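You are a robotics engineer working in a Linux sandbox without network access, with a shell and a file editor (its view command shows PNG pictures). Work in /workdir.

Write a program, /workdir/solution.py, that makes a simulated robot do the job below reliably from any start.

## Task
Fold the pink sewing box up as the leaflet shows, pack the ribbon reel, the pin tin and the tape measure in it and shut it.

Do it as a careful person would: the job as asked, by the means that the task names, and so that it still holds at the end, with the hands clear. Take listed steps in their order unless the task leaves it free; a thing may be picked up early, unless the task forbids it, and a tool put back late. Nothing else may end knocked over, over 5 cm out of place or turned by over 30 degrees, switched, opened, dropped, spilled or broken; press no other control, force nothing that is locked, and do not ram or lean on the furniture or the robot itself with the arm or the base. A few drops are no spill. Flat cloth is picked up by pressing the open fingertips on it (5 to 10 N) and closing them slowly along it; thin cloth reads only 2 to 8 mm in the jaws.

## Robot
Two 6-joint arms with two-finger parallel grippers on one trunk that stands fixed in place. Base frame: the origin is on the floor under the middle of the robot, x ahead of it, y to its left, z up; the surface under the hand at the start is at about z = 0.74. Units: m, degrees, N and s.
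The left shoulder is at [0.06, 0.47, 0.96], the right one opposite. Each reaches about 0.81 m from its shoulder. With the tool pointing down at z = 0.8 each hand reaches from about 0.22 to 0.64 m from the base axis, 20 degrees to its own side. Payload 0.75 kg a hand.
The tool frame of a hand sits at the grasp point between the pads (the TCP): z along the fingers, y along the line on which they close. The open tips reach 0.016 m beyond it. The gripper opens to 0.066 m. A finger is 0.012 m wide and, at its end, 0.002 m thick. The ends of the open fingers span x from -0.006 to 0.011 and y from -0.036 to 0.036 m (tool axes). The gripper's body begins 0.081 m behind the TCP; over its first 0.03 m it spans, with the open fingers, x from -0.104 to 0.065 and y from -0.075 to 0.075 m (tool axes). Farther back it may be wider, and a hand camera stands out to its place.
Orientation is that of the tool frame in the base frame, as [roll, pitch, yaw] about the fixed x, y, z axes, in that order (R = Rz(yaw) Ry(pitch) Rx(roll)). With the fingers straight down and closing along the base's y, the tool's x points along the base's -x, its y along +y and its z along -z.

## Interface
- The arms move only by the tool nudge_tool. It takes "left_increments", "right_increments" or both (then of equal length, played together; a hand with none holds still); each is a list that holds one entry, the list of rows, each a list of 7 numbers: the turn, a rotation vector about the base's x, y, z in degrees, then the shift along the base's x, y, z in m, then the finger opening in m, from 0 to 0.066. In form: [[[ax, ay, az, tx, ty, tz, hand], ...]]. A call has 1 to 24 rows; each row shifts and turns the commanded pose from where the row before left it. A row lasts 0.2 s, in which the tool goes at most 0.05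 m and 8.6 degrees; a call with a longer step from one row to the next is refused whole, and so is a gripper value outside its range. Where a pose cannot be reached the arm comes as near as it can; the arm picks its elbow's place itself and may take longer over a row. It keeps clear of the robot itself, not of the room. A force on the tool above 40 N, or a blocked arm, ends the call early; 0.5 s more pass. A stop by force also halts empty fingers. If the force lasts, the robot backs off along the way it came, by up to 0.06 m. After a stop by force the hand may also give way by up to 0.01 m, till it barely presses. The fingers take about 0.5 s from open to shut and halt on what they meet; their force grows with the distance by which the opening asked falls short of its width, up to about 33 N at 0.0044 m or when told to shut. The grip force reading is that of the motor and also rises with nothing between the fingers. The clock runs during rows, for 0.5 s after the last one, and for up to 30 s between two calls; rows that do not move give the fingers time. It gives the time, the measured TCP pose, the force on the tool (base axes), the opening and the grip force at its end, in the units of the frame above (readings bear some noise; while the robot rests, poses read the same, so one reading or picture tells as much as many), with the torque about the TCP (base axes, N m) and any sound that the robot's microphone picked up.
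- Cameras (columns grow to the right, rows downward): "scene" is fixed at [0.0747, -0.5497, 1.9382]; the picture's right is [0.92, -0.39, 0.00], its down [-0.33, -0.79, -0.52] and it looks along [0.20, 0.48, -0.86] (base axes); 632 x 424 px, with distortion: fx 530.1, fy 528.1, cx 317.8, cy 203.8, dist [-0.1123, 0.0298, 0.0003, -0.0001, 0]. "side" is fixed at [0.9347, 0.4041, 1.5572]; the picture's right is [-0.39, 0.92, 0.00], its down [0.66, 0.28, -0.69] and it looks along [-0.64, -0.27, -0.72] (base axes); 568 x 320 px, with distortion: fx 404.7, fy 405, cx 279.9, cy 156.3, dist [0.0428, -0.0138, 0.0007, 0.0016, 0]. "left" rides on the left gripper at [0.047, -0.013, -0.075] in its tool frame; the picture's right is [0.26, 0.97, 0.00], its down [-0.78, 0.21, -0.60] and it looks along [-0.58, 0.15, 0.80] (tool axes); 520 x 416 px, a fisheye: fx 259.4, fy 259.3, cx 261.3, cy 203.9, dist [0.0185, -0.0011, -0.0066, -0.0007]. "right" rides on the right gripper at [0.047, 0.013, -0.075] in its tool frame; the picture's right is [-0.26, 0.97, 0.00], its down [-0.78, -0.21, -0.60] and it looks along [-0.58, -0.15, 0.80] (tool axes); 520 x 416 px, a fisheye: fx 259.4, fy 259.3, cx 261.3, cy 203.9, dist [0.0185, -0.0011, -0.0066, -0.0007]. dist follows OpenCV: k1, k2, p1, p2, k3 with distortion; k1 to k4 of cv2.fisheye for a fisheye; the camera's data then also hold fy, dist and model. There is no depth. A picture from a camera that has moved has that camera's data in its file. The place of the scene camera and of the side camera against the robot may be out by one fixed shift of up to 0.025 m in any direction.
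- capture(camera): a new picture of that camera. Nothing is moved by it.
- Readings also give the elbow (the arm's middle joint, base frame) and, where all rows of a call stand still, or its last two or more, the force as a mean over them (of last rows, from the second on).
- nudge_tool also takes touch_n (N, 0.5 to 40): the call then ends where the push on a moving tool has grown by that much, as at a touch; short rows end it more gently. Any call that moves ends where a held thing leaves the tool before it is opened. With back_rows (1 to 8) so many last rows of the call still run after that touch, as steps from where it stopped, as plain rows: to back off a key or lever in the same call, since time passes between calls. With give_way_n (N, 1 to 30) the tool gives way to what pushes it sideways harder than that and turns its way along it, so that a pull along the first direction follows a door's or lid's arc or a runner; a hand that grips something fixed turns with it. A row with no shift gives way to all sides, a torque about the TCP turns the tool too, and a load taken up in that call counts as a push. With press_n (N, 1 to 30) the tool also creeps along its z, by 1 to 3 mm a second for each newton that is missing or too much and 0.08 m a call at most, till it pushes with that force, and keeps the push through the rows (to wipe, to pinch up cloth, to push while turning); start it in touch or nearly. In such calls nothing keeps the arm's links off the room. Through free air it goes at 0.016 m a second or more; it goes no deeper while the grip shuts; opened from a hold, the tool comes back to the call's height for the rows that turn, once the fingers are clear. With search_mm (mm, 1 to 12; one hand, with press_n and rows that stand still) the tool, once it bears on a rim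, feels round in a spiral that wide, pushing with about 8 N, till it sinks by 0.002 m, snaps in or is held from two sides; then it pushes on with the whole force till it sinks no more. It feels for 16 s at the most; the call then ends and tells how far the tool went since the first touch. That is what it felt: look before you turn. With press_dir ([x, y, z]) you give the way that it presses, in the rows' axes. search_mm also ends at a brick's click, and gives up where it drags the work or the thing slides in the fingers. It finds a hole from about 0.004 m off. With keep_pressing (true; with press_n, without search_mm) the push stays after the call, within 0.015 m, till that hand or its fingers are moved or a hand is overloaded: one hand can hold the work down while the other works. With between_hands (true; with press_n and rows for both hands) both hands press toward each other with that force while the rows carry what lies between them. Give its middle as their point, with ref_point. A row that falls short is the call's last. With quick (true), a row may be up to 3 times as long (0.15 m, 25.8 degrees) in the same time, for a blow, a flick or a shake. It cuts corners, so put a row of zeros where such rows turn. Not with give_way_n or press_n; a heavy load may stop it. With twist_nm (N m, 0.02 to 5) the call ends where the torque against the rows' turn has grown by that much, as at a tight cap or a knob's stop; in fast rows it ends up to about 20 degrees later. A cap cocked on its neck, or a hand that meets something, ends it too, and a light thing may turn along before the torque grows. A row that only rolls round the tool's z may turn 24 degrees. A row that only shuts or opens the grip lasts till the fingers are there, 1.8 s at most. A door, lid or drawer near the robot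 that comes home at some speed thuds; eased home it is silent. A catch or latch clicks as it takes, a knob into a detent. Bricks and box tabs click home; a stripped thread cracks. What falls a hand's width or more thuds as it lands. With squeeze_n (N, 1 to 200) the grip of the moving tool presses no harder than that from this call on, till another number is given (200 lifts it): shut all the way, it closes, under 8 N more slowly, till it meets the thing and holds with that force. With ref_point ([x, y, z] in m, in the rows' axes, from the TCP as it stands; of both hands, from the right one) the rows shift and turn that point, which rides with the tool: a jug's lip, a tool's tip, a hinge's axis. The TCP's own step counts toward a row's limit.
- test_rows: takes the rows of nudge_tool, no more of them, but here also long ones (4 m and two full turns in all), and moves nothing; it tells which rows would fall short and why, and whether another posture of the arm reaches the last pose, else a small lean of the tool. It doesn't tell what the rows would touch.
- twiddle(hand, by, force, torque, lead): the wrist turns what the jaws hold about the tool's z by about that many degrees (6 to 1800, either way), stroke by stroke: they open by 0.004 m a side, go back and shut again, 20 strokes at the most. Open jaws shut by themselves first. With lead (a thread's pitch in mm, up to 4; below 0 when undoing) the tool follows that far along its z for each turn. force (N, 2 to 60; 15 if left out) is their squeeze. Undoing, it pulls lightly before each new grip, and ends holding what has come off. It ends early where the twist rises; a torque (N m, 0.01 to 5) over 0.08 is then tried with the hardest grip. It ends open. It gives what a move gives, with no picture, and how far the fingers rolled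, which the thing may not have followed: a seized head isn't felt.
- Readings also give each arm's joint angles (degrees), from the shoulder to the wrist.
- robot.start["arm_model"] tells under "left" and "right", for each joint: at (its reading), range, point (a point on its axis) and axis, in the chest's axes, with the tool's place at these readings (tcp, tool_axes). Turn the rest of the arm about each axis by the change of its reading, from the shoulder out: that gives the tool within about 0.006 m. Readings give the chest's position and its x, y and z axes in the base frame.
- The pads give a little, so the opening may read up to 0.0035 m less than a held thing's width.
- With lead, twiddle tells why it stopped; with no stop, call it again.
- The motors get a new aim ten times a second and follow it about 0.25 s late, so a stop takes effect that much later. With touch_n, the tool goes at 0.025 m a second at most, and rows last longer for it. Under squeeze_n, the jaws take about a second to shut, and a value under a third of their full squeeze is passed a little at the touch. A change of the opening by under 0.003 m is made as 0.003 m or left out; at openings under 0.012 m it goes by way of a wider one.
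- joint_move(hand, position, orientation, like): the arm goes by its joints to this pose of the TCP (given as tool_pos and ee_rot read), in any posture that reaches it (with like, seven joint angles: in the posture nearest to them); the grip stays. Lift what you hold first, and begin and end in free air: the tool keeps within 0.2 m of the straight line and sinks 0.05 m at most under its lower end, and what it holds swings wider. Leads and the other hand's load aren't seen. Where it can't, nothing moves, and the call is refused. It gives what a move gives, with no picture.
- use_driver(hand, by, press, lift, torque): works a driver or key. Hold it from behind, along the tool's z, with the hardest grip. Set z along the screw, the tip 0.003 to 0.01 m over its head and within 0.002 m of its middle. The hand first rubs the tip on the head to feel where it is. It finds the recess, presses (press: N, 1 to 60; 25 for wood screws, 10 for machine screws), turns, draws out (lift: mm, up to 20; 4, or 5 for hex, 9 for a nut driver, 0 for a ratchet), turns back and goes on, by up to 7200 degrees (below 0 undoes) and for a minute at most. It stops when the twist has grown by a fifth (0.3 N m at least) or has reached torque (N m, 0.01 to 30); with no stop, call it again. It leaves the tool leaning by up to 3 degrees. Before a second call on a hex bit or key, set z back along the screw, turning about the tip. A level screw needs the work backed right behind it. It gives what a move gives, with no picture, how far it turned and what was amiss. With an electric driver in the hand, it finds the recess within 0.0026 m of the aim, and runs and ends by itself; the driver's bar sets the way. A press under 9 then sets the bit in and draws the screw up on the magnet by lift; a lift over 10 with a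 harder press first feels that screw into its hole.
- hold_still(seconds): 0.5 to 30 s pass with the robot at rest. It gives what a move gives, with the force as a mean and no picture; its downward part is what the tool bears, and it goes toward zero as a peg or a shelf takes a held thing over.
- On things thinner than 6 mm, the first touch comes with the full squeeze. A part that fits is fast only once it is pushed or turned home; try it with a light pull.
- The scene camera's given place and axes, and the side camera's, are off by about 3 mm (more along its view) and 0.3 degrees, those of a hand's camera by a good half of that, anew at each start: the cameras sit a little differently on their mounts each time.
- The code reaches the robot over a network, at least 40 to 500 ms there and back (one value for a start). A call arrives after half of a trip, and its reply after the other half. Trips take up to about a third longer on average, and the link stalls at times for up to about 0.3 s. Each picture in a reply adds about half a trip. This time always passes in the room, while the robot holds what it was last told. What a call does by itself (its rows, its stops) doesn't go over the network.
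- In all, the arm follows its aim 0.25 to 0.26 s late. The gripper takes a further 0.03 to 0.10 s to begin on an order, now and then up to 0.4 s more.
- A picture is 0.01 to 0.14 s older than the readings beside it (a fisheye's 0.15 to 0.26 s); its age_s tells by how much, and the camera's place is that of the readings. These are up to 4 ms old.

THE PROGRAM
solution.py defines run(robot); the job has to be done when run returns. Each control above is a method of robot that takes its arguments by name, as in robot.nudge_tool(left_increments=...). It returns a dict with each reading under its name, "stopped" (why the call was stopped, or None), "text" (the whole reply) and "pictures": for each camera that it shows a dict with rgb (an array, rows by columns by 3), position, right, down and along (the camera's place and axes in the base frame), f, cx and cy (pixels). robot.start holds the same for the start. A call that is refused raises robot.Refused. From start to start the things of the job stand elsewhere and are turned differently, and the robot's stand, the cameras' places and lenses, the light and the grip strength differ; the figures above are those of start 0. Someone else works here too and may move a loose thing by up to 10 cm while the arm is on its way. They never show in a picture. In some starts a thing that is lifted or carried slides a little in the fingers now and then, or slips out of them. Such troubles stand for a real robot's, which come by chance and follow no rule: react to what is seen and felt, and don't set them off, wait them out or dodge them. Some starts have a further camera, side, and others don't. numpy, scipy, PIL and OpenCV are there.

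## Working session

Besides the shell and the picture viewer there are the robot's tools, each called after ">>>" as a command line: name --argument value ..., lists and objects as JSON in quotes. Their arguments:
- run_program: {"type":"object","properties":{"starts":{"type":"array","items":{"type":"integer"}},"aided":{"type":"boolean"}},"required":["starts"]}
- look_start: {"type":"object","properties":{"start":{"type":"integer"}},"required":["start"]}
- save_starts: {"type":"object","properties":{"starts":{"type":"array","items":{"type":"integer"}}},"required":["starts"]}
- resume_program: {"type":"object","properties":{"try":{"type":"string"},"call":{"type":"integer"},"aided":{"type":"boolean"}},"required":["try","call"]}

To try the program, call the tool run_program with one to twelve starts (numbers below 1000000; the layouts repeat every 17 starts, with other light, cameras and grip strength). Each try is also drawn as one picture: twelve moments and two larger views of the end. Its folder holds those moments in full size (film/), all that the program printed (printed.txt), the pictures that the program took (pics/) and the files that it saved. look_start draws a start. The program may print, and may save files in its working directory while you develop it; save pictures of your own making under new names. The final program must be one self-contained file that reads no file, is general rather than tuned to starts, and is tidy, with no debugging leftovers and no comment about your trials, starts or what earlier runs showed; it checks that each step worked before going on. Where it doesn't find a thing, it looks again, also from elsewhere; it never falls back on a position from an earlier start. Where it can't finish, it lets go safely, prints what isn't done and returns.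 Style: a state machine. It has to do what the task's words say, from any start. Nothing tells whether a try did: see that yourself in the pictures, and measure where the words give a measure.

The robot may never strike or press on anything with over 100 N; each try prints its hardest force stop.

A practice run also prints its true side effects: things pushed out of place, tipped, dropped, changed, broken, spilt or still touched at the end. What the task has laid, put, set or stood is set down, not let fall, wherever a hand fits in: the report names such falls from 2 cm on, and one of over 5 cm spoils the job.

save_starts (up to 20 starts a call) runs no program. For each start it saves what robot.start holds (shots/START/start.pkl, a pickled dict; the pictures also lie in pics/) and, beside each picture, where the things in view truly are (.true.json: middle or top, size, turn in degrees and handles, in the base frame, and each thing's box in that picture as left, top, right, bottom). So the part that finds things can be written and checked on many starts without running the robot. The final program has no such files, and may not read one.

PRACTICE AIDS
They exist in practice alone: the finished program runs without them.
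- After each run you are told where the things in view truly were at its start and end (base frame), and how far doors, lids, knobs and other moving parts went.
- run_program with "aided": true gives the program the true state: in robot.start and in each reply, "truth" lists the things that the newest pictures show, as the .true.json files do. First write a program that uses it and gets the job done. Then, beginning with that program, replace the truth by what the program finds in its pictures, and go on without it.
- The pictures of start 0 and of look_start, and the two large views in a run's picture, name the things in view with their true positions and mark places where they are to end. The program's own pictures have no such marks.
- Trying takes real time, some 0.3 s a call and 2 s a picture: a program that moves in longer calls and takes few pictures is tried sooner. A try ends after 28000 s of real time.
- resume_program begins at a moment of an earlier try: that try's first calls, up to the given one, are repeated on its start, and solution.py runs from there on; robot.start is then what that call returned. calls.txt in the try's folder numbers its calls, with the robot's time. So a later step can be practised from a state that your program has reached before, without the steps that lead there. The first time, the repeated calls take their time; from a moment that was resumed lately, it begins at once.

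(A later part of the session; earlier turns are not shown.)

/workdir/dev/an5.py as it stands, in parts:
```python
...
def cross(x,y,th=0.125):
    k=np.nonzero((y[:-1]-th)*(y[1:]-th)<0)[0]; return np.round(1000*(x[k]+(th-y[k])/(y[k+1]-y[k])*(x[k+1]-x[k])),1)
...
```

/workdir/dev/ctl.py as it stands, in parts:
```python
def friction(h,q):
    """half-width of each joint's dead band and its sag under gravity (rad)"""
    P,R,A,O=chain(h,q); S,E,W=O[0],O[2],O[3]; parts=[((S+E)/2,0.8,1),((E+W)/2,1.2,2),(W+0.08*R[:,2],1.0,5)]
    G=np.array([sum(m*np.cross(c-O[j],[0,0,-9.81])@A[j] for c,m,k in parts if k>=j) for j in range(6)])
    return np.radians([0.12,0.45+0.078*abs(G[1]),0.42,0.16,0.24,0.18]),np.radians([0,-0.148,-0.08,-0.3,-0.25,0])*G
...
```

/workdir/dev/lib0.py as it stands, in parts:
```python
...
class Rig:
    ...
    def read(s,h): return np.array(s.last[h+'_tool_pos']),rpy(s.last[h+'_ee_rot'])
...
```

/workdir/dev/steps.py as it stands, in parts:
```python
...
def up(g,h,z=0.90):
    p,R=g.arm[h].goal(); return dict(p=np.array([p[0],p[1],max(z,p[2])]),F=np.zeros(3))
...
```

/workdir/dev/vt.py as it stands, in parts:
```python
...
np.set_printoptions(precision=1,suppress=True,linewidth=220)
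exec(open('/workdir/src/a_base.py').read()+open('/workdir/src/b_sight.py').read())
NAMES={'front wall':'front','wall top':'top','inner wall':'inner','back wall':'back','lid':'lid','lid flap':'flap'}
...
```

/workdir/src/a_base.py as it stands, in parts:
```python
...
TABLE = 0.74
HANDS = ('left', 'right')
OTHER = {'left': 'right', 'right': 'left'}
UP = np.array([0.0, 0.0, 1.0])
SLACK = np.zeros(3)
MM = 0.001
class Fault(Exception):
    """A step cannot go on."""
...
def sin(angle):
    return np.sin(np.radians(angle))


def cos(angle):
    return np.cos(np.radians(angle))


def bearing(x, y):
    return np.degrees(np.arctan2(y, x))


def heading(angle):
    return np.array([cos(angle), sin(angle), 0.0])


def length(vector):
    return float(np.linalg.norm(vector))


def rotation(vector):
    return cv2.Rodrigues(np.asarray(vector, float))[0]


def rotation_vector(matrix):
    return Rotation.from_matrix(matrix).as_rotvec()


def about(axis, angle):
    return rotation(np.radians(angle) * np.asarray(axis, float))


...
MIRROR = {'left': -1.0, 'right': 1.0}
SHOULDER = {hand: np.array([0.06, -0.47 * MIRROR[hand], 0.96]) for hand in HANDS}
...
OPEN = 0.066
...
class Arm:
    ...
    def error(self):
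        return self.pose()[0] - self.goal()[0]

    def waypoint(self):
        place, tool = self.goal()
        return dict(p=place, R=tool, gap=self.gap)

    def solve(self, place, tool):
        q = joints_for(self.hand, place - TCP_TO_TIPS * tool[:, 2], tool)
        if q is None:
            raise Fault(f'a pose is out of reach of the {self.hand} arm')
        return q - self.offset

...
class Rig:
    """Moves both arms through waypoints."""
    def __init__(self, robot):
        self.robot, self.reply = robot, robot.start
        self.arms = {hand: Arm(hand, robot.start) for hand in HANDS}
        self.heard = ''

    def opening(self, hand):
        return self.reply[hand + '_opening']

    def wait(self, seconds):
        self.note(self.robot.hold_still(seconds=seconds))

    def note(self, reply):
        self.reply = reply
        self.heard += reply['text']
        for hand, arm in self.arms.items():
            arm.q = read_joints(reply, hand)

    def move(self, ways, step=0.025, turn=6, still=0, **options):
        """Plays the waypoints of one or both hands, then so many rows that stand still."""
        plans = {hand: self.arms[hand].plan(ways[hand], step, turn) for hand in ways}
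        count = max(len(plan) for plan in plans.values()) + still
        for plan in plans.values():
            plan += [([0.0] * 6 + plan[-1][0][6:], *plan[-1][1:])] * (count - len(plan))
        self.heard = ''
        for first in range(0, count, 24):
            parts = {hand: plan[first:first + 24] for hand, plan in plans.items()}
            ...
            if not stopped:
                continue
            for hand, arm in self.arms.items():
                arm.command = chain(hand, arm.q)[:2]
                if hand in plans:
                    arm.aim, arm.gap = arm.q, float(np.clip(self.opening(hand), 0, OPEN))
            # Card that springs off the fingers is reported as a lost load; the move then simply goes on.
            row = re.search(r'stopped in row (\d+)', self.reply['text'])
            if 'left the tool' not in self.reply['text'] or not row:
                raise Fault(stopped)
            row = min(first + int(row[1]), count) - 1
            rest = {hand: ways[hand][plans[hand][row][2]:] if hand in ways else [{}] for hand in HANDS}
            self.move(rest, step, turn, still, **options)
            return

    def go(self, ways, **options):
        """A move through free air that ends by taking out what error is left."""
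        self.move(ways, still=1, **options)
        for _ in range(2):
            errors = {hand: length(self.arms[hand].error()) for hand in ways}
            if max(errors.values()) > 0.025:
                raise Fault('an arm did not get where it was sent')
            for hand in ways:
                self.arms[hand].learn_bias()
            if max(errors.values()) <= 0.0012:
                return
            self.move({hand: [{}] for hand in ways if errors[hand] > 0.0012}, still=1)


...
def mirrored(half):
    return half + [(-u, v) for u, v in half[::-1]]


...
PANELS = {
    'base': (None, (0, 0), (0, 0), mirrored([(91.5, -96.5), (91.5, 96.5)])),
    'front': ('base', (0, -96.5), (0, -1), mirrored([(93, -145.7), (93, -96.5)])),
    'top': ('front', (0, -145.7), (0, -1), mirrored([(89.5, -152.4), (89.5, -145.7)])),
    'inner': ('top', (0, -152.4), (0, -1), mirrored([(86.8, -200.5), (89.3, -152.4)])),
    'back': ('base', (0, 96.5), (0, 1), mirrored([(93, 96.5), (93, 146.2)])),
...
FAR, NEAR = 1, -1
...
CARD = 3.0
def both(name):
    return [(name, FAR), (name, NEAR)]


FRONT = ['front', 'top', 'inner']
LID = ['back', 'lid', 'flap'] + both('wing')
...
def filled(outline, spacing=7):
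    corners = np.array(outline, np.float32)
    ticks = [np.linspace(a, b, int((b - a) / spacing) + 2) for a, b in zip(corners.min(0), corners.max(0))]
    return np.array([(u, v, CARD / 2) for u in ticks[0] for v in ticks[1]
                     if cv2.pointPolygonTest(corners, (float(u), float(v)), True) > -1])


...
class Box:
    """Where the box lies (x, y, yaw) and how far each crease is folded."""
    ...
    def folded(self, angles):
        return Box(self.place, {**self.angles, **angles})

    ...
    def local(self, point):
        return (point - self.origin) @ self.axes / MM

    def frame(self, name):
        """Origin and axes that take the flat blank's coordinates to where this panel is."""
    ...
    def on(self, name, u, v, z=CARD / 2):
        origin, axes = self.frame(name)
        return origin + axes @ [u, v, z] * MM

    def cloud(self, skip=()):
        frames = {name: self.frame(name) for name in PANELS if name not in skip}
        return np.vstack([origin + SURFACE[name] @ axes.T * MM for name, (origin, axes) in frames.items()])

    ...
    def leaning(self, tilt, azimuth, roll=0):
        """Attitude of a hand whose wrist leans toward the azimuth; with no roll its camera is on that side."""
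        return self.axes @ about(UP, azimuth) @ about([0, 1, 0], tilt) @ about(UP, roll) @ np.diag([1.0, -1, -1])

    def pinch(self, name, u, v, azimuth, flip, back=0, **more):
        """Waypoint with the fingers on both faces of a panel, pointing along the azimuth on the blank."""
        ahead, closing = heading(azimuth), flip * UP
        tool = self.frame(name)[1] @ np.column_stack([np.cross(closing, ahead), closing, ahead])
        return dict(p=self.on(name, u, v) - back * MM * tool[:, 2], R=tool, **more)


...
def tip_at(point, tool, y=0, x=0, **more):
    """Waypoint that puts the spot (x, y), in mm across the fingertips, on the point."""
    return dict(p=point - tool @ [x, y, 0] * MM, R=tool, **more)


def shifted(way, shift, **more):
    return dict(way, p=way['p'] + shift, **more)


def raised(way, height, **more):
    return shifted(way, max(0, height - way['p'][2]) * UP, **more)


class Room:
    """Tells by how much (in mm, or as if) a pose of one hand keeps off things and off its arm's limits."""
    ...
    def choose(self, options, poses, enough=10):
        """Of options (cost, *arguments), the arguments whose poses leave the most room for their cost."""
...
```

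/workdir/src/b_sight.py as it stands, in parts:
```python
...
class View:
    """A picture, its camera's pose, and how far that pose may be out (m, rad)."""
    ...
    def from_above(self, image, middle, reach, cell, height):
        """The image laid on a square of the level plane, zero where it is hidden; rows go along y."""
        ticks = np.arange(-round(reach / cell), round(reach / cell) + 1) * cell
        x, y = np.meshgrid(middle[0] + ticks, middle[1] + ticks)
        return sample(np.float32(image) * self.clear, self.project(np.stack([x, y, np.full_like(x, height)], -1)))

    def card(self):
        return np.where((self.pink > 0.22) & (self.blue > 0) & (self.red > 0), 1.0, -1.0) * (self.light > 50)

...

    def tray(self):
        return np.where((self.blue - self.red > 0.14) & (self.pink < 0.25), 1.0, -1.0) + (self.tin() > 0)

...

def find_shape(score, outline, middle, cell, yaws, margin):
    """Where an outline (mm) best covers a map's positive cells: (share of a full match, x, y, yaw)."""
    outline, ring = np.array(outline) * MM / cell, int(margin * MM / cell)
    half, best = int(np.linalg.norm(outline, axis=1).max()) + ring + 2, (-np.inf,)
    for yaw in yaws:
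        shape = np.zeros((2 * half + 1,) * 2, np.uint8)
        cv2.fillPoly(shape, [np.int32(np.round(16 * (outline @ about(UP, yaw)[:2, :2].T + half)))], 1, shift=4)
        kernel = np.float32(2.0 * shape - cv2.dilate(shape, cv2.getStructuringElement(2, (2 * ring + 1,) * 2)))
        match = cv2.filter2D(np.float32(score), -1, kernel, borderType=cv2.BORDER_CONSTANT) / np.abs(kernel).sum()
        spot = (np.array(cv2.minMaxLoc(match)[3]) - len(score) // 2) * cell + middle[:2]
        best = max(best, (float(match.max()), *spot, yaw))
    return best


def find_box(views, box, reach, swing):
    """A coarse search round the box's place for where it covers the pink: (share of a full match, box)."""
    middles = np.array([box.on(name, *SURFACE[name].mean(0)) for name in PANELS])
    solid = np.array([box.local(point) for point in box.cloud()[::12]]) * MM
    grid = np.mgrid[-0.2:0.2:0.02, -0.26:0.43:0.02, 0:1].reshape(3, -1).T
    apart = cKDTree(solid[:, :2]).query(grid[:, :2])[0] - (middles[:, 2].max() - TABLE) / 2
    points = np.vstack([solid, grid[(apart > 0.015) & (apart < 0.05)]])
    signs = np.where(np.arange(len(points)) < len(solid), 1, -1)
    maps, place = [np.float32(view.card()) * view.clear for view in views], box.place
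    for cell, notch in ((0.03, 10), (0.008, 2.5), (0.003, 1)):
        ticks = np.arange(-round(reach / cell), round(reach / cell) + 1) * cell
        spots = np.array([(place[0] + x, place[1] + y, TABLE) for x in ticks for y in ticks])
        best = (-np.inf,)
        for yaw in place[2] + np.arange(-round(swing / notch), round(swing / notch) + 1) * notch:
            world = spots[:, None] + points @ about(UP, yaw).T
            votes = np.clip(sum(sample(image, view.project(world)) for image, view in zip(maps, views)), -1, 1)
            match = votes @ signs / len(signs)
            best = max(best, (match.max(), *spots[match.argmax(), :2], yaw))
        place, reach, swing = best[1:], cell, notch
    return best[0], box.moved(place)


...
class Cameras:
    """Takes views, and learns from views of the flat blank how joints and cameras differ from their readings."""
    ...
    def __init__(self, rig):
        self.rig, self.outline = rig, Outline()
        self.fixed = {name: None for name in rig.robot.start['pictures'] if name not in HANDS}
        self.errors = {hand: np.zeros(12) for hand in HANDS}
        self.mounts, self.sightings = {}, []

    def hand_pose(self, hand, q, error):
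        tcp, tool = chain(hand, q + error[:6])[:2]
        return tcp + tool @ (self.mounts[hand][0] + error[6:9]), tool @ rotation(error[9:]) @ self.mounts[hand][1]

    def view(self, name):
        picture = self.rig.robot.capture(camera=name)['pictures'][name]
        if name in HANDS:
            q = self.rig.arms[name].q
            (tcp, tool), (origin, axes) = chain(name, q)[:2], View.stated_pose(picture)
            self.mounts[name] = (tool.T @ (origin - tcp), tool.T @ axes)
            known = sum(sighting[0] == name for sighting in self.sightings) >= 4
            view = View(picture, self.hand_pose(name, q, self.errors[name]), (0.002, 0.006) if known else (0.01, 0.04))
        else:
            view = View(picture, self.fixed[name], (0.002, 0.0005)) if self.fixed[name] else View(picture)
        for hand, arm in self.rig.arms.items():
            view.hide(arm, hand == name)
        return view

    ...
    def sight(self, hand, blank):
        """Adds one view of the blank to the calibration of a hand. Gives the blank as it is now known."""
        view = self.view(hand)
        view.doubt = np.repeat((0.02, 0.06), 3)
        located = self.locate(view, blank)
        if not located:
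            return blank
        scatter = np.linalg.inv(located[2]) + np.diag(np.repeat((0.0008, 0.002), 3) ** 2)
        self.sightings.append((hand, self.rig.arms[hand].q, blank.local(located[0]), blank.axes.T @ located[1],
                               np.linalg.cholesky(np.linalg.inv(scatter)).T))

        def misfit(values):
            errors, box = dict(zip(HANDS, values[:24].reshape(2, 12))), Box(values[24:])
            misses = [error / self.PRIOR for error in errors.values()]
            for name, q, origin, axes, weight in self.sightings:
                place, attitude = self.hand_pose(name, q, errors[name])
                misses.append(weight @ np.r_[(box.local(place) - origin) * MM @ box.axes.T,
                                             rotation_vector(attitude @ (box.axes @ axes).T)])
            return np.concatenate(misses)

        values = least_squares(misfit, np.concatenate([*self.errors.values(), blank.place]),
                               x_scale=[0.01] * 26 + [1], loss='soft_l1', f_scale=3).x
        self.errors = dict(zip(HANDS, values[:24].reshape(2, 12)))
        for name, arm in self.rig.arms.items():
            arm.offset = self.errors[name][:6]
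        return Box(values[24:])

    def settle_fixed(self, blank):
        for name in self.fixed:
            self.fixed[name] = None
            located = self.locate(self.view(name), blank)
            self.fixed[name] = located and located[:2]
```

View /workdir/v/a.png

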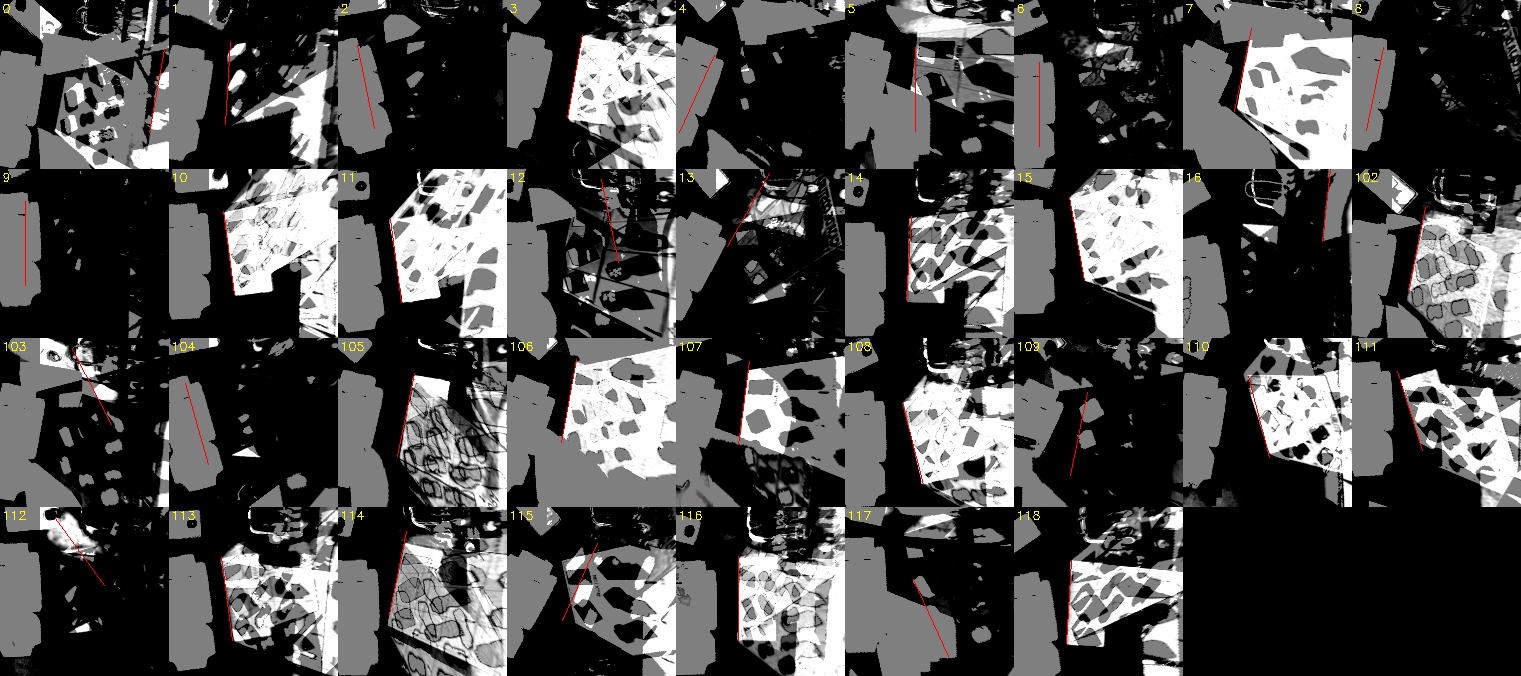

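```bash
cd /workdir/src
python3 - <<'E'
s=open('b_sight.py').read()
a=s.index("\n    def tray(self):"); b=s.index("\n\ndef find_shape")
s=s[:a]+s[b:]
s=s.replace('''def find_box(views''','''def disc(radius):
    return [radius * heading(angle)[:2] for angle in range(0, 360, 15)]


# name: its colour, its outline, the turns in which it looks different, its width in the jaws
NOTIONS = {'ribbon reel': (View.reel, disc(26), [0], 0.052),
           'pin tin': (View.tin, mirrored([(34, -22), (34, 22)]), range(0, 180, 4), 0.044),
           'tape measure': (View.tape, disc(25), [0], 0.05)}
TRAY_FLOOR, NOTION_HEIGHT = 0.004, 0.019


def find_notion(name, views, middle, reach):
    """Its (x, y, yaw) by the first of the views that shows it well, else by the best; None if none shows it."""
    colour, outline, yaws, _ = NOTIONS[name]
    height, best = TABLE + TRAY_FLOOR + 0.75 * NOTION_HEIGHT, (0.45,)
    for view in views:
        image, found = colour(view), (0, *middle[:2])
        for span, cell in ((reach + 0.05, 0.004), (0.06, 0.001)):
            score = view.from_above(image, found[1:3], span, cell, height)
            found = find_shape(score, outline, np.array(found[1:3]), cell, yaws, 12)
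        best = max(best, found)
        if best[0] > 0.62:
            break
    return np.array(best[1:]) if best[1:] else None


def footprint(name, place, height=TABLE):
    return filled(NOTIONS[name][1]) * [MM, MM, 0] @ about(UP, place[2]).T + [*place[:2], height]


def find_box(views''')
open('b_sight.py','w').write(s)
E
cat > c_bench.py <<'E'
# ---------------------------------------------------------------- what all steps share

WORLD = Box((0, 0, 0))
CLEAR = TABLE + 0.1
SIDE_HEIGHT = 49.5


class Bench:
    """The robot, what it knows of the things on the table, and its basic moves."""

    def __init__(self, robot):
        self.rig = Rig(robot)
        self.arms, self.cameras = self.rig.arms, Cameras(self.rig)
        self.box = self.home = None
        self.notions, self.packed = {}, []
        self.tray, self.leaflet = np.zeros((2, 0, 3))
        self.touch = dict.fromkeys(HANDS, 3.0)  # the height (mm) that a hand reads when it is on the table
        self.busy = set()

    def move(self, hand, *ways, **options):
        self.rig.move({hand: list(ways)}, **options)

    def go(self, hand, *ways, **options):
        self.rig.go({hand: list(ways)}, **options)

    def tips(self, hand, y=0, x=0):
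        place, tool = self.arms[hand].pose()
        return self.box.local(place + tool @ [x, y, 0] * MM)

    def room(self, hand, other_hand=None, skip=()):
        """The room that is left by the other hand's poses and by all things but those to skip."""
        if other_hand is None:
            other_hand = [self.arms[name].waypoint() for name in self.busy - {hand}]
        things = [self.tray, self.leaflet, self.box.cloud(skip)]
        things += [footprint(name, place, TABLE + TRAY_FLOOR + NOTION_HEIGHT)
                   for name, place in self.notions.items() if name not in skip]
        things = np.vstack(things)
        return Room(self.arms[hand], things[things[:, 2] > TABLE + 0.008], other_hand)

    def route(self, hand, way, lowest=CLEAR):
        return self.room(hand, [self.arms[OTHER[hand]].waypoint()]).route(way, lowest)

    def arrive(self, hand, way, lowest=CLEAR):
        self.go(hand, *self.route(hand, way, lowest), step=0.04, turn=8)

    def travel(self, goals):
        """Takes the hands that are not yet there to their goals, with no great precision."""
        def away(way, here):
            return length(way['p'] - here['p']) + abs(way['gap'] - here['gap']) + length(way['R'] - here['R']) / 10

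        ways = {hand: self.route(hand, way, CLEAR + 0.03)[:2] for hand, way in goals.items()
                if away(way, self.arms[hand].waypoint()) > 0.02}
        if ways:
            self.rig.move(ways, step=0.045, turn=8, still=1)

    def parking(self, hand):
        side = MIRROR[hand]
        place = [0.38, self.box.place[1] + 0.3, TABLE + 0.27] if hand == 'left' else [0.38, -0.27, TABLE + 0.22]
        return dict(p=np.array(place), R=WORLD.leaning(8, -110 * side), gap=OPEN)

    def park(self, *hands):
        self.travel({hand: self.parking(hand) for hand in hands})

    def vantage(self, hand, target, azimuth=180, distance=0.36):
        """A pose from which the hand's camera, on the side of that azimuth, sees the target past the fingers."""
        side = MIRROR[hand]

        def pose(tilt, lean, reach):
            tool = self.box.leaning(tilt, lean, azimuth - lean)
            camera = target - reach * tool @ [-0.265, -0.066 * side, 0.96]
            return dict(p=camera - tool @ [0.047, 0.013 * side, -0.091], R=tool, gap=OPEN)

        lean = bearing(*(SHOULDER[hand] - target)[:2]) - self.box.place[2]
        options = [(0.2 * tilt + 100 * less, tilt, lean, distance - less)
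                   for tilt in range(0, 41, 5) for less in (0, 0.03, 0.06)]
        return pose(*self.room(hand).choose(options, lambda *option: [pose(*option)]))

    def views(self, hands=HANDS):
        fixed = [name for name, pose in self.cameras.fixed.items() if pose]
        return [self.cameras.view(name) for name in (*hands, *fixed)]

    def measure(self, views, expect):
        """The best fit of the box, trying other angles too for the creases that were just worked."""
        guess = self.box.folded(expect)
        free = {name: 12 if name in expect else 4 for name in PANELS if name in expect or abs(guess.angles[name]) > 4}
        best = self.cameras.outline.fit(views, guess, free, (0.008, 0.008, 3))
        if best.share < 0.7:
            moved = self.cameras.outline.fit(views, find_box(views, guess, 0.12, 30)[1], free, (0.008, 0.008, 3))
            best = max(best, moved, key=lambda fit: fit.merit)
        for name, angle in expect.items():
            others = [angle - 15, angle + 15] + [self.box.angles[name]] * (abs(self.box.angles[name] - angle) > 30)
            fits = [self.cameras.outline.fit(views, best.box.folded({name: other}), free, (0.003, 0.003, 1))
                    for other in others]
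            best = max(best, *fits, key=lambda fit: fit.merit)
        return best

    def look(self, expect=None):
        """Measures the box's place and creases from above, if need be from several sides."""
        expect = expect or {}
        guess = self.box.folded(expect)
        lid_up = 20 < guess.angles['back'] + guess.angles['lid'] < 90
        target = guess.on('lid', 0, 215) if lid_up else guess.at(0, 0, 20)
        for azimuth in (100, 150, 180) if lid_up else (180, 140, 100):
            goals = {hand: self.parking(hand) for hand in ('right',) if hand not in self.busy}
            self.travel(goals)
            self.travel({'left': self.vantage('left', target, azimuth)})
            fit = self.measure(self.views(), expect)
            if fit.share > 0.55 and fit.found > 80:
                self.box = fit.box
                return
        raise Fault('the box was not made out')

    def glance(self, hand):
        """Follows a small move of the box, with the hands where they are."""
        fit = self.cameras.outline.fit(self.views([hand]), self.box, {}, (0.005, 0.005, 2))
        if fit.share < 0.45 or length(fit.box.origin - self.box.origin) > 0.015:
            raise Fault('the box has moved')
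        self.box = fit.box

    def hold_down(self, hand, spots, gap, other_hand, newtons):
        """Presses the box on the table at one of the spots, out of the way of the other hand's poses."""
        def pose(u, v, tilt, azimuth):
            return tip_at(self.box.at(u, v, CARD), self.box.leaning(tilt, azimuth), 0, 6 * (tilt > 0), gap=gap)

        options = [(2 * rank + 0.08 * abs(tilt - 20) + 0.04 * abs(turn), *spot, tilt, self.box.toward(hand) + turn)
                   for rank, spot in enumerate(spots) for tilt in range(0, 55, 6) for turn in range(-60, 61, 15)]
        way, arm = pose(*self.room(hand, other_hand).choose(options, lambda *option: [pose(*option)])), self.arms[hand]
        self.arrive(hand, shifted(way, 0.014 * UP))
        self.busy.add(hand)
        self.move(hand, dict(way, step=0.005), dict(force=-3 * UP), still=1)
        arm.aim = arm.solve(np.array([*way['p'][:2], arm.pose()[0][2] - MM]), way['R'])
        self.move(hand, dict(force=-newtons * UP, rows=2), still=1)
        self.glance(hand)

    def lift_off(self, hand):
        here = self.arms[hand].waypoint()
        self.move(hand, dict(force=SLACK, rows=2), shifted(here, 0.02 * UP, step=0.008), raised(here, CLEAR))
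        self.busy.discard(hand)

    def grip_card(self, hand):
        self.move(hand, dict(gap=0, rows=3), still=2)
        if self.rig.opening(hand) < 0.001:
            raise Fault(f'the {hand} hand missed the card')

    def on_front_wall(self, tilt, u, v, z, out=0, **more):
        """Waypoint of the right hand astride the front wall, its wrist leaning out from the box."""
        tool = about(self.box.axes[:, 0], out) @ self.box.leaning(tilt, 180)
        return tip_at(self.box.at(u, v, z + self.touch['right']), tool, 0, 6, **more)

    def steady(self):
        """The right hand takes hold of the finished front wall."""
        if 'right' in self.busy:
            return
        self.park('left')
        options = [(0.1 * abs(tilt - 15) + 0.05 * abs(u), tilt, u, -93.5) for tilt in range(0, 51, 5) for u in (0, -25)]
        spot = self.room('right', skip=FRONT + both('front ear')).choose(
            options, lambda *spot: [self.on_front_wall(*spot, 20, gap=0.03)])
        self.arrive('right', self.on_front_wall(*spot, 65, gap=0.04))
        self.go('right', self.on_front_wall(*spot, 20), step=0.012)
        self.busy.add('right')
        self.grip_card('right')
        self.move('right', dict(force=-8 * UP, rows=2))

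    def let_go(self, hand):
        """Opens the hand, draws it back along its fingers and takes it up."""
        arm = self.arms[hand]
        arm.aim = arm.q
        here = dict(arm.waypoint(), gap=max(arm.gap, self.rig.opening(hand) + 0.02), force=SLACK)
        back = shifted(here, -0.035 * here['R'][:, 2], step=0.012)
        self.move(hand, dict(here, rows=3), back, raised(back, CLEAR))
        self.busy.discard(hand)


class Edge:
    """One fingertip of an open hand at an edge of the card. s is mm outward from the edge, z is mm up."""

    def __init__(self, bench, hand, spots, azimuth, out, track, skip=()):
        """Picks a spot and an attitude, leaning out by about out, in which the hand can follow the track."""
        self.bench, self.hand, self.azimuth = bench, hand, azimuth
        self.bias = np.zeros(2)

        def poses(*stance):
            self.stance = stance
            return [self.at(s, z) for s, z in track]

        options = [(rank + 0.4 * abs(lean - out) + 0.5 * max(12 - lean, 0) + 0.06 * abs(tilt - 20), spot, lean, tilt, side)
                   for rank, spot in enumerate(spots) for lean in out + np.array([8, 0, -4, -8, -12])
                   for tilt in range(0, 53, 4) for side in (90, -90)]
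        self.poses = poses(*bench.room(hand, skip=skip).choose(options, poses))

    @property
    def outward(self):
        return self.bench.box.axes @ heading(self.azimuth)

    def fingertip(self):
        _, out, tilt, side = self.stance
        tool = about(np.cross(UP, self.outward), out) @ self.bench.box.leaning(tilt, self.azimuth + side)
        return tool, OPEN / 2 / MM * np.sign(tool[:, 1] @ self.outward), 6 * (tilt > 0)

    def at(self, s, z, **more):
        point = self.bench.box.at(*self.stance[0], z + self.bias[1]) + (s + self.bias[0]) * MM * self.outward
        return tip_at(point, *self.fingertip(), gap=OPEN, **more)

    def now(self):
        u, v, z = self.bench.tips(self.hand, *self.fingertip()[1:]) - [*self.stance[0], 0]
        return np.array([heading(self.azimuth)[:2] @ [u, v], z]) - self.bias

    def push(self, angle, inward, onward):
        return -inward * self.outward + onward * (cos(angle) * UP - sin(angle) * self.outward)

    def arc(self, width, angle, radius, inward, onward=0, **more):
        """The fingertip at that radius on the back of a panel of that width which stands at the angle."""
        s, z = radius * cos(angle) + CARD / 2 * sin(angle) - width, radius * sin(angle) + CARD / 2 * (1 - cos(angle))
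        return self.at(s, z, force=self.push(angle, inward, onward), **more)

    def ramp(self, width, angle, depth, inward, **more):
        """The panel's edge lying on the finger's face, that far from its tip."""
        out = self.stance[1]
        s, z = width * (cos(angle) - 1) - depth * sin(out), CARD / 2 + width * sin(angle) - depth * cos(out)
        return self.at(s, z, force=self.push(angle, inward, 1.5), **more)

    def move(self, *ways, brace=None):
        """With brace, the hand that holds the box leans against the push with so many newtons."""
        ways, other = {self.hand: list(ways)}, OTHER[self.hand]
        if brace is not None:
            ways[other] = [dict(force=brace * self.outward + self.bench.arms[other].force[2] * UP, rows=3)]
        self.bench.rig.move(ways, still=1)

    def land(self):
        """Sets the fingertip on the table beside the edge and notes the height that it reads there."""
        self.bench.arrive(self.hand, self.at(10, 14))
        self.bench.move(self.hand, self.at(10, -3, step=0.004), still=2)
        if self.now()[1] > 11:
            raise Fault('the fingertip did not get down to the table')
        self.bias[1] = self.bench.touch[self.hand] = self.now()[1]

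    def bear_on(self, newtons):
        """Pushes on the cut edge, hard enough to lift it by friction."""
        self.move(self.at(10, 0, force=-2 * UP), self.at(0, 0, step=0.003),
                  self.at(0, 0, force=-newtons * self.outward - UP, rows=3), brace=0.6 * newtons)
        self.bias[0] += self.now()[0]


E
cat > d_job.py <<'E'
# ---------------------------------------------------------------- the steps

EDGE_HAND = {FAR: 'left', NEAR: 'right'}
CLOSED_FINGERS = np.array([(x * (6 + 21 * min(z / 57, 1)), y * (2 + 24 * min(z / 57, 1)), -z)
                           for z in range(0, 60, 2) for x in (-1, 1) for y in (-1, 0, 1)])


class Job(Bench):
    """Each state of the machine is a method. Card springs back, so creases are folded well past their goal."""

    def __init__(self, robot):
        super().__init__(robot)
        self.tries, self.done = Counter(), set()
        self.goal = self.carried = None

    def calibrate(self):
        """Finds the flat blank and looks at it from several poses with both hands."""
        cameras = self.cameras = Cameras(self.rig)
        match, self.box = find_box([cameras.view(name) for name in cameras.fixed], Box((0.42, 0.15, 0)), 0.24, 50)
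        ahead = np.clip(self.box.place[0], 0.38, 0.44) - 0.4
        tour = {'left': [(0.36, 0.30, 0.24, 5, 120, -10), (0.36, 0.24, 0.16, 35, 110, 0),
                         (0.36, 0.18, 0.18, 25, 150, 50), (0.38, 0.28, 0.18, 20, 90, 170)],
                'right': [(0.36, -0.10, 0.22, 20, -120, 0), (0.36, -0.06, 0.14, 35, -115, -55),
                          (0.36, -0.16, 0.16, 35, -100, 30), (0.33, -0.20, 0.26, 10, -130, -10)]}
        aside = np.clip(self.box.place[1] - 0.13, 0, 0.1)
        for number, stops in enumerate(zip(*tour.values())):
            self.rig.move({hand: [dict(p=np.array([x + ahead, y + aside, TABLE + z]), R=WORLD.leaning(*lean), gap=OPEN)]
                           for hand, (x, y, z, *lean) in zip(tour, stops)}, step=0.04, turn=8, still=2)
            if number == 0:
                match, self.box = find_box([cameras.view(name) for name in (*HANDS, *cameras.fixed)], self.box, 0.15, 30)
                if match < 0.4:
                    raise Fault('the flat box was not found')
            for hand in HANDS:
                self.box = cameras.sight(hand, self.box)
        if not cameras.agree():
            raise Fault('the views of the flat box do not agree')
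        self.park(*HANDS)
        cameras.settle_fixed(self.box)
        if self.home is None:
            self.home = self.box.place
            y, z = np.mgrid[-0.2:0.5:0.012, 0:0.34:0.012].reshape(2, -1)
            self.leaflet = np.column_stack([self.home[0] + 0.215 + 0.27 * z, y, TABLE + z])

    def seek(self, names, middle, reach):
        """Looks for notions round a place with the right hand, from other places too if it must."""
        missing = list(names)
        for aside, azimuth in (((0, 0), 200), ((0.08, 0.05), 240), ((-0.06, -0.06), 160), ((0, 0.15), 240)):
            target = np.array([*np.clip(middle[:2] + aside, (0.3, -0.45), (0.56, 0.12)), TABLE])
            self.travel({'right': self.vantage('right', target, azimuth - self.box.place[2], 0.33)})
            views = self.views(['right'])
            found = {name: find_notion(name, views, middle, reach) for name in missing}
            self.notions.update({name: place for name, place in found.items() if place is not None})
            missing = [name for name in missing if found[name] is None]
            if not missing:
                return
        raise Fault(f'not found: {", ".join(missing)}')

    def survey(self):
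        """Finds the notions, and by them the tray that they lie on in a row."""
        self.seek(NOTIONS, np.array([0.43, -0.25]), 0.26)
        places = np.array([[*self.notions[name][:2], TABLE + 0.009] for name in NOTIONS])
        row = np.linalg.svd(places - places.mean(0))[2][0]
        part = filled(mirrored([(46, -66), (46, 66)]), 9) * [MM, MM, 0] @ about(UP, bearing(*row[:2])).T
        self.tray = np.vstack([place + part for place in places])

    def station(self, x, y, yaw, front):
        """The place for the box at x, as near y as leaves so many mm from its middle free of the tray."""
        while True:
            u, v, _ = np.abs(Box((x, y, yaw)).local(self.tray)).T
            if not ((u < 100) & (v < front) | (u < 160) & (v < front - 55)).any():
                return np.array([x, y, yaw])
            y += 0.005

    def place_for(self, step, *details):
        """Where both arms can work on the box in a step, keeping to the part of the table where it lay."""
        if step in ('crease', 'side'):
            x = max(0.375, self.home[0] - 0.04)
            x = min(x, self.home[0] + 0.02) if details == (FAR,) else x
            return self.station(x, 0.13, np.clip(10 + 180 * (x - 0.375), 10, 25), 220)
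        x = max(0.385, self.home[0] - 0.08)
        if step in ('ears', 'front'):
            return self.station(x, 0.135, 10, 232)
        return self.station(x, 0.06, 10, 200) if step == 'wrap' else None

    def slide(self):
        """Drags the box to its goal under the open fingertips of the left hand."""
        box, change = self.box, self.goal - self.box.place
        end = box.moved(self.goal)
        spots = [(0, 0)] + [spot for spot in ((0, -60), (30, 200), (30, 290))
                            if abs(change[2]) > 6 and min(box.at(*spot, 0)[0], end.at(*spot, 0)[0]) > 0.27]

        def pose(spot, tilt, turn, part, **more):
            there = box.moved(box.place + part * change)
            lean = bearing(*(SHOULDER['left'] - box.at(*spot, 0))[:2]) - box.place[2] + turn
            return tip_at(there.at(*spot, CARD), there.leaning(tilt, lean), 0, 6 * (tilt > 0), gap=0.06, **more)

        options = [(20 - 100 * length(end.at(*spot, 0) - box.at(*spot, 0)) + 0.1 * tilt + 0.04 * abs(turn), spot, tilt, turn)
                   for spot in spots for tilt in range(0, 46, 5) for turn in range(-60, 61, 15)]
        stance = self.room('left', skip=PANELS.keys() - {'base'}).choose(
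            options, lambda *stance: [pose(*stance, part) for part in (0, 1)])
        way = pose(*stance, 1)['p'] - pose(*stance, 0)['p']
        pull = 5 * way / max(length(way), 0.005)
        self.park('right')
        self.arrive('left', shifted(pose(*stance, 0), 0.014 * UP))
        self.glance('left')
        self.move('left', pose(*stance, 0, step=0.005), dict(force=-10 * UP, rows=2), still=1)
        self.move('left', *[pose(*stance, part, force=pull - 10 * UP, step=0.01) for part in (0.25, 0.5, 0.75, 1)],
                  dict(force=-5 * UP), turn=2, still=1)
        self.box = end
        self.lift_off('left')
        self.look()

    def side_edge(self, k, track):
        self.park(EDGE_HAND[k])
        return Edge(self, EDGE_HAND[k], [(141 * k, v * k) for v in (20, 40, 60)], 90 - 90 * k, 16, track,
                    [(name, k) for name in ('side', 'front ear', 'back ear')])

    def crease(self, k):
        """Lifts edge k while the opposite side is held down. That side then stands a little off the table."""
        width = 232.5
        edge = self.side_edge(k, [(10, 0), (-28, 110)])
        self.hold_down(OTHER[edge.hand], [(-110 * k, edge.stance[0][1])], 0.008, edge.poses, 20)
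        edge.land()
        edge.bear_on(8)
        edge.move(*[edge.arc(width, angle, width, 8, step=0.005) for angle in (3, 7, 12)],
                  *[edge.arc(width, angle, width, 8, step=0.008) for angle in (16, 20, 24, 28)], dict(rows=8))
        edge.move(*[edge.arc(width, angle, width, 4, step=0.015) for angle in (22, 15, 8)],
                  edge.at(10, 28, force=SLACK), edge.at(10, 110), brace=0)
        self.lift_off(OTHER[edge.hand])
        self.look({('side', -k): 8})

    def side(self, k):
        """Slips a fingertip under a side and folds it over."""
        width, begin = SIDE_HEIGHT, self.box.angles['side', k]
        edge = self.side_edge(k, [(10, 0), (-45, 38), (-84, 18), (-23, 120)])
        spots = [(-k * u, -k * v) for u, v in ((0, 50), (25, 50), (25, 65), (45, 65))]
        self.hold_down(OTHER[edge.hand], spots, 0.04, edge.poses, 20)
        if begin < 45:
            edge.land()
            edge.move(edge.at(10, 0, force=-2 * UP), edge.at(-5, 0, step=0.003, force=-3 * edge.outward - UP), brace=3.5)
            edge.move(*[edge.arc(width, *stop, step=0.005) for stop in ((15, 42, 7, 2), (30, 40, 7, 4), (45, 38, 5, 4))])
        else:
            self.arrive(edge.hand, edge.arc(width, begin - 25, 45, 0))
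        edge.move(*[edge.arc(width, angle, 36, inward, 4, step=0.007)
                    for angle, inward in ((60, 3), (75, 1), (90, 0), (110, 0), (125, 0), (135, 0))], brace=2)
        for angle in range(141, 157, 3):
            s, z = edge.now()
            if bearing(s + width, z - CARD / 2) > 141.5:
                break
            edge.move(edge.arc(width, angle, 38, 0, 6, step=0.004), dict(rows=2))
        self.rig.wait(7)
        edge.move(*[edge.arc(width, angle, 38, 0, step=0.012) for angle in (140, 125, 100, 75, 60)],
                  edge.at(-23, 70), edge.at(-23, 110), brace=0)
        self.lift_off(OTHER[edge.hand])
        self.box = self.box.folded({('front ear', k): -8, ('back ear', k): -8})
        self.look({('side', k): 84})

    def on_ear(self, ear, tool, angle, **more):
        """Waypoint with the closed fingertips against the back of an ear that stands at the angle."""
        k, end, side = ear[1], np.sign(PANELS[ear][2][1]), PANELS[ear][0]
        box = self.box.folded({side: self.box.angles[side] - 3 * (angle > 90), ear: angle})
        axes = box.frame(ear)[1]
        fingers = CLOSED_FINGERS @ tool.T @ axes
        depth = fingers[(k * fingers[:, 0] < 17) & (end * fingers[:, 1] < 17), 2].max()
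        return dict(p=box.on(ear, 121.5 * k, 133.2 * end, 0) - depth * MM * axes[:, 2], R=tool, gap=0, **more)

    def ears(self, kind):
        """Sweeps the two ears at one end of the box inward."""
        hand, end = ('left', 1) if kind == 'back ear' else ('right', -1)
        furthest = (150 if hand == 'left' else 142) + 6 * (self.tries['ears', kind] > 1)
        ears = [ear for ear in both(kind) if self.box.angles[ear] < EAR_GOAL[kind]]
        tools, poses = {}, []
        self.park(hand)
        for ear in ears:
            def sweep(*lean):
                return [self.on_ear(ear, self.box.leaning(*lean), angle)
                        for angle in (self.box.angles[ear] - 15, 60, furthest)]

            options = [(0.1 * abs(tilt - 12) + 0.02 * abs(turn) + 0.01 * abs(roll), tilt, self.box.toward(hand) + turn, roll)
                       for tilt in range(0, 51, 5) for turn in range(-60, 61, 15) for roll in (0, 45, -45)]
            poses += sweep(*self.room(hand, skip=[ear, PANELS[ear][0]]).choose(options, sweep))
            tools[ear] = poses[-1]['R']
        held = OTHER[hand] in self.busy
        if not held:
            spots = [(u, -end * v) for u, v in ((0, 45), (0, 60), (20, 45), (-20, 45), (0, 30), (-20, 75))]
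            self.hold_down(OTHER[hand], spots, 0.04, poses, 14)
        for ear, tool in tools.items():
            begin = self.box.angles[ear]
            self.arrive(hand, self.on_ear(ear, tool, begin - 15))
            self.move(hand, *[self.on_ear(ear, tool, angle) for angle in np.linspace(begin, furthest, 11)], step=0.012)
            self.rig.wait(6)
            back = [self.on_ear(ear, tool, angle) for angle in np.linspace(furthest, 55, 5)]
            self.move(hand, *back, raised(back[-1], CLEAR))
        if not held:
            self.lift_off(OTHER[hand])
        self.look(dict.fromkeys(ears, 88))

    def square(self, k):
        """Pinches a side that leans out and sets it upright."""
        side = ('side', k)
        begin = self.box.angles[side]

        def pose(v, tilt, flip, angle, back=0, **more):
            return self.box.folded({side: angle}).pinch(side, 116 * k, v, -90 - k * (90 - tilt), flip, back, **more)

        options = [(0.1 * abs(tilt - 15) + 0.02 * abs(v), v, tilt, flip)
                   for v in (0, -30, 30) for tilt in range(0, 36, 5) for flip in (1, -1)]
        grip = self.room('left', skip=[side]).choose(options, lambda *grip: [pose(*grip, a, gap=0.035) for a in (begin, 96)])
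        self.arrive('left', pose(*grip, begin, 40, gap=0.035))
        self.move('left', pose(*grip, begin), step=0.012)
        self.grip_card('left')
        self.move('left', pose(*grip, 96, force=-4 * UP, rows=3), still=3)
        self.move('left', pose(*grip, 88, force=SLACK), dict(gap=0.035, rows=3), pose(*grip, 88, 40))
        self.look({side: 86})

    def front(self):
        """Creases the front wall, slips a finger under its edge and lifts it upright."""
        width = 104
        self.park('right')
        edge = Edge(self, 'right', [(0, -200.5), (-15, -200.5)], -90, 24, [(10, 0), (-20, 60), (-118, 88)],
                    FRONT + both('front ear'))
        self.hold_down('left', [(0, 20), (0, 40), (0, 60)], 0.04, edge.poses, 20)
        edge.land()
        if self.box.angles['front'] < 6:
            edge.bear_on(10)
            edge.move(*[edge.arc(width, angle, width, 10, step=0.004) for angle in (5, 10, 15, 18)], dict(rows=6))
            edge.move(*[edge.arc(width, angle, width, 3, step=0.012) for angle in (14, 10)],
                      edge.at(14, 14, force=SLACK), edge.at(12, 0, force=-2 * UP, step=0.005), brace=2)
        edge.move(edge.at(-3, 0, step=0.003, force=-3 * edge.outward - UP))
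        edge.move(*[edge.ramp(width, *stop, step=0.005) for stop in ((12, 7, 4), (22, 10, 4), (35, 14, 3))],
                  *[edge.ramp(width, *stop, step=0.01) for stop in ((50, 16, 2), (70, 16, 1), (95, 16, 0))], dict(rows=10))
        edge.move(*[edge.ramp(width, angle, 16, 0, step=0.02) for angle in (75, 55, 35)],
                  edge.at(0, 60, force=SLACK), brace=0)
        self.lift_off('left')
        self.look({'front': 46, 'top': 7})

    def knee(self):
        """Pinches the inner wall and bends it against the front wall, which creases the wall top."""
        spot = self.box.local(self.box.on('inner', 0, -185))
        low = np.degrees(np.arcsin(np.clip((spot[2] - 40) / 49.2, 0.3, 0.9)))
        path = [(low, 90 - low), (25, 80), (12, 100), (6, 112)]

        def bent(front, bend):
            return self.box.folded({'front': front, 'top': 0.85 * bend, 'inner': 0.15 * bend})

        def pose(u, tilt, flip, shift, front, bend, back=0, **more):
            way = bent(front, bend).pinch('inner', u, -185, 90 - tilt, flip, back, **more)
            return shifted(way, shift * MM * self.box.axes[:, 1])

        level = spot[1] - self.box.local(bent(*path[0]).on('inner', 0, -185))[1]
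        options = [(0.1 * tilt + 0.1 * abs(u - 0.4 * tilt) + 0.2 * extra, u, tilt, flip, level + extra)
                   for u in (-10, 0, 10) for tilt in range(0, 36, 5) for flip in (1, -1) for extra in (0, 8, 15)]
        grip = self.room('left', skip=FRONT).choose(
            options, lambda *grip: [pose(*grip, *path[0], 25, gap=0.06)] + [pose(*grip, *stop, gap=0) for stop in path])
        self.arrive('left', pose(*grip, *path[0], 25, gap=0.06))
        self.move('left', pose(*grip, *path[0]), step=0.01)
        self.grip_card('left')
        self.move('left', *[pose(*grip, *stop, force=-6 * UP) for stop in path[1:]], dict(rows=12), step=0.008, turn=4)
        self.move('left', pose(*grip, 14, 92, force=SLACK), pose(*grip, 28, 60), dict(gap=0.04, rows=3),
                  pose(*grip, 28, 60, 30))
        self.box = self.box.moved([*self.box.at(0, grip[3], 0)[:2], self.box.place[2]])
        self.look({'front': 28, 'top': 50, 'inner': 6})

    def wrap(self):
        """Folds the front wall over the ears between the open fingers, and presses the tabs into their slots."""
        def pose(tilt, u, angle, height, out, gap, **more):
            spot = self.box.local(self.box.folded({'front': angle}).on('front', u, -96.5 - height, 0))
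            way = self.on_front_wall(tilt, *spot, out, gap=gap * MM, **more)
            across = way['R'][:, 1]
            return shifted(way, gap / 2 * MM * across * np.sign(across @ self.box.axes[:, 1]))

        # The front wall's angle, the outer fingertip's way up it, the hand's lean and the gap.
        astride = [(15, 72, 55, 44), (22, 50, 55, 44), (35, 41, 55, 44)]
        upright = [(55, 39, 55, 44), (72, 39, 55, 46), (86, 39, 52, 56)]
        over = [(86, 39, 38, 46), (86, 39, 15, 37), (86, 37, 2, 34), (87, 30, 2, 32)]
        down = [(89, 20, 2, 30), (90, 7, 2, 30)]

        def poses(*stance):
            return [pose(*stance, *part[end]) for part in (astride, upright, over, down) for end in (0, -1)]

        options = [(0.1 * abs(tilt - 15) + 0.05 * abs(u), tilt, u) for tilt in range(0, 51, 5) for u in (0, -20)]
        stance = self.room('right', skip=FRONT + both('front ear')).choose(options, poses)
        self.hold_down('left', [(0, 55), (0, 70), (20, 70), (0, 82)], 0.03, poses(*stance), 16)
        first, inward = pose(*stance, *astride[0]), self.box.axes[:, 1]
        self.arrive('right', shifted(first, -0.02 * first['R'][:, 2]))
        for part, force in ((astride, SLACK), (upright, 3 * inward), (over, inward - 6 * UP), (down, inward - 6 * UP)):
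            self.move('right', *[pose(*stance, *stop, force=force) for stop in part], step=0.007, turn=4, still=2)
            if part is over and self.arms['right'].error()[2] > 0.014:
                raise Fault('the inner wall did not turn over')
        self.clench(*stance, pose(*stance, *down[-1], force=-3 * UP, step=0.004))
        self.press_tabs(*stance)
        self.lift_off('left')
        self.box = self.box.folded(dict.fromkeys(FRONT + both('side') + both('front ear'), 90))
        self.look()

    def clench(self, tilt, u, low):
        """Squeezes the inner wall against the front wall at its foot."""
        for attempt in range(5):
            if attempt:
                self.move('right', dict(gap=0.03, rows=2), low, still=1)
            for newtons in (4, 7, 10):
                if self.tips('right', 0, 6)[2] - self.touch['right'] > 11:
                    self.move('right', dict(afresh=True, force=-newtons * UP), still=2)
            z = self.tips('right', 0, 6)[2] - self.touch['right']
            self.move('right', self.on_front_wall(tilt, u, -90, z, 2, gap=0.012, rows=3, force=SLACK), dict(gap=0), still=4)
            if 0.006 < self.rig.opening('right') < 0.0098:
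                return
            if self.rig.opening('right') > 0.0135:
                self.move('right', self.on_front_wall(tilt, u, -91, z, 9), turn=2, still=3)
        raise Fault('the inner wall did not come home')

    def press_tabs(self, tilt, u):
        """Slides a light pinch down the wall until the tabs click, and keeps hold of the wall."""
        spot = tilt, u, self.tips('right', 0, 6)[1]
        for squeeze in (12, 16, 9, 20):
            self.move('right', dict(gap=0.02, rows=2, force=SLACK), self.on_front_wall(*spot, 24), still=1, squeeze_n=200)
            self.grip_card('right')
            self.move('right', dict(gap=0, rows=3, force=-4 * UP), self.on_front_wall(*spot, 5, force=-16 * UP),
                      step=0.003, still=5, squeeze_n=squeeze)
            if self.rig.clicks:
                break
        self.move('right', dict(gap=0.025, rows=2, force=SLACK), squeeze_n=200)
        self.go('right', self.on_front_wall(*spot, 18))
        self.busy.add('right')
        self.grip_card('right')
        self.move('right', dict(force=-8 * UP, rows=2))

    def back(self):
        """Tips the box so that a finger gets under the flap, and lifts lid and back wall upright."""
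        width = 274
        self.steady()
        edge = Edge(self, 'left', [(0, 370.5), (25, 370.5), (50, 370.5)], 90, 36,
                    [(15, 22), (-26, 22), (-80, 195), (-280, 255)], LID)
        (place, tool), pivot = self.arms['right'].pose(), self.box.at(0, -98, 0)
        tip = about(self.box.axes[:, 0], 7.5)
        self.move('right', dict(p=pivot + tip @ (place - pivot), R=tip @ tool, force=-3 * UP), turn=3, still=1)
        self.arrive('left', edge.at(14, 22), CLEAR + 0.04)
        edge.move(edge.at(-26, 22, step=0.01))
        self.rig.move({'left': [edge.ramp(width, angle, 20, 2, rows=3) for angle in (18, 24, 30)],
                       'right': [dict(p=place, R=tool, rows=7, force=-8 * UP)]})
        edge.move(*[edge.ramp(width, angle, 20, 1) for angle in np.linspace(40, 106, 8)], dict(rows=18))
        edge.move(*[edge.ramp(width, angle, 20, 0, step=0.035) for angle in (90, 75, 60, 45)],
                  edge.at(-55, 185, force=SLACK), edge.at(-70, 280))
        self.look({'back': 39, 'lid': 8})

    def wing(self, k):
        """Pinches a wing of the lid and twists it over, with a second grip if one cannot go all the way."""
        wing, slant, furthest = ('wing', k), 36, 151
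        self.steady()
        begin = self.box.angles[wing]

        def pose(turn, flip, angle, back=0, **more):
            return self.box.folded({wing: angle}).pinch(wing, 114 * k, 296, -90 - k * turn, flip, back, **more)

        def poses(turn, flip):
            return ([pose(turn, flip, begin, back, gap=0.05) for back in (35, 0)]
                    + [pose(slant, flip, angle, gap=0.01) for angle in (55, 90, 120, furthest)])

        options = [(0.3 * (slant - turn), turn, flip) for turn in range(0, slant + 1, 6) for flip in (1, -1)]
        turn, flip = self.room('left', skip=LID).choose(options, poses)
        self.arrive('left', pose(turn, flip, begin, 35, gap=0.05))
        self.go('left', pose(turn, flip, begin), step=0.015)
        self.grip_card('left')
        if turn < slant:
            self.move('left', *[pose(turn, flip, angle) for angle in np.linspace(begin, 100, 6)], turn=7)
            self.go('left', pose(turn, flip, 80), pose(turn, flip, 55), dict(gap=0.022, rows=2), pose(slant, flip, 55))
            self.grip_card('left')
            begin = 55
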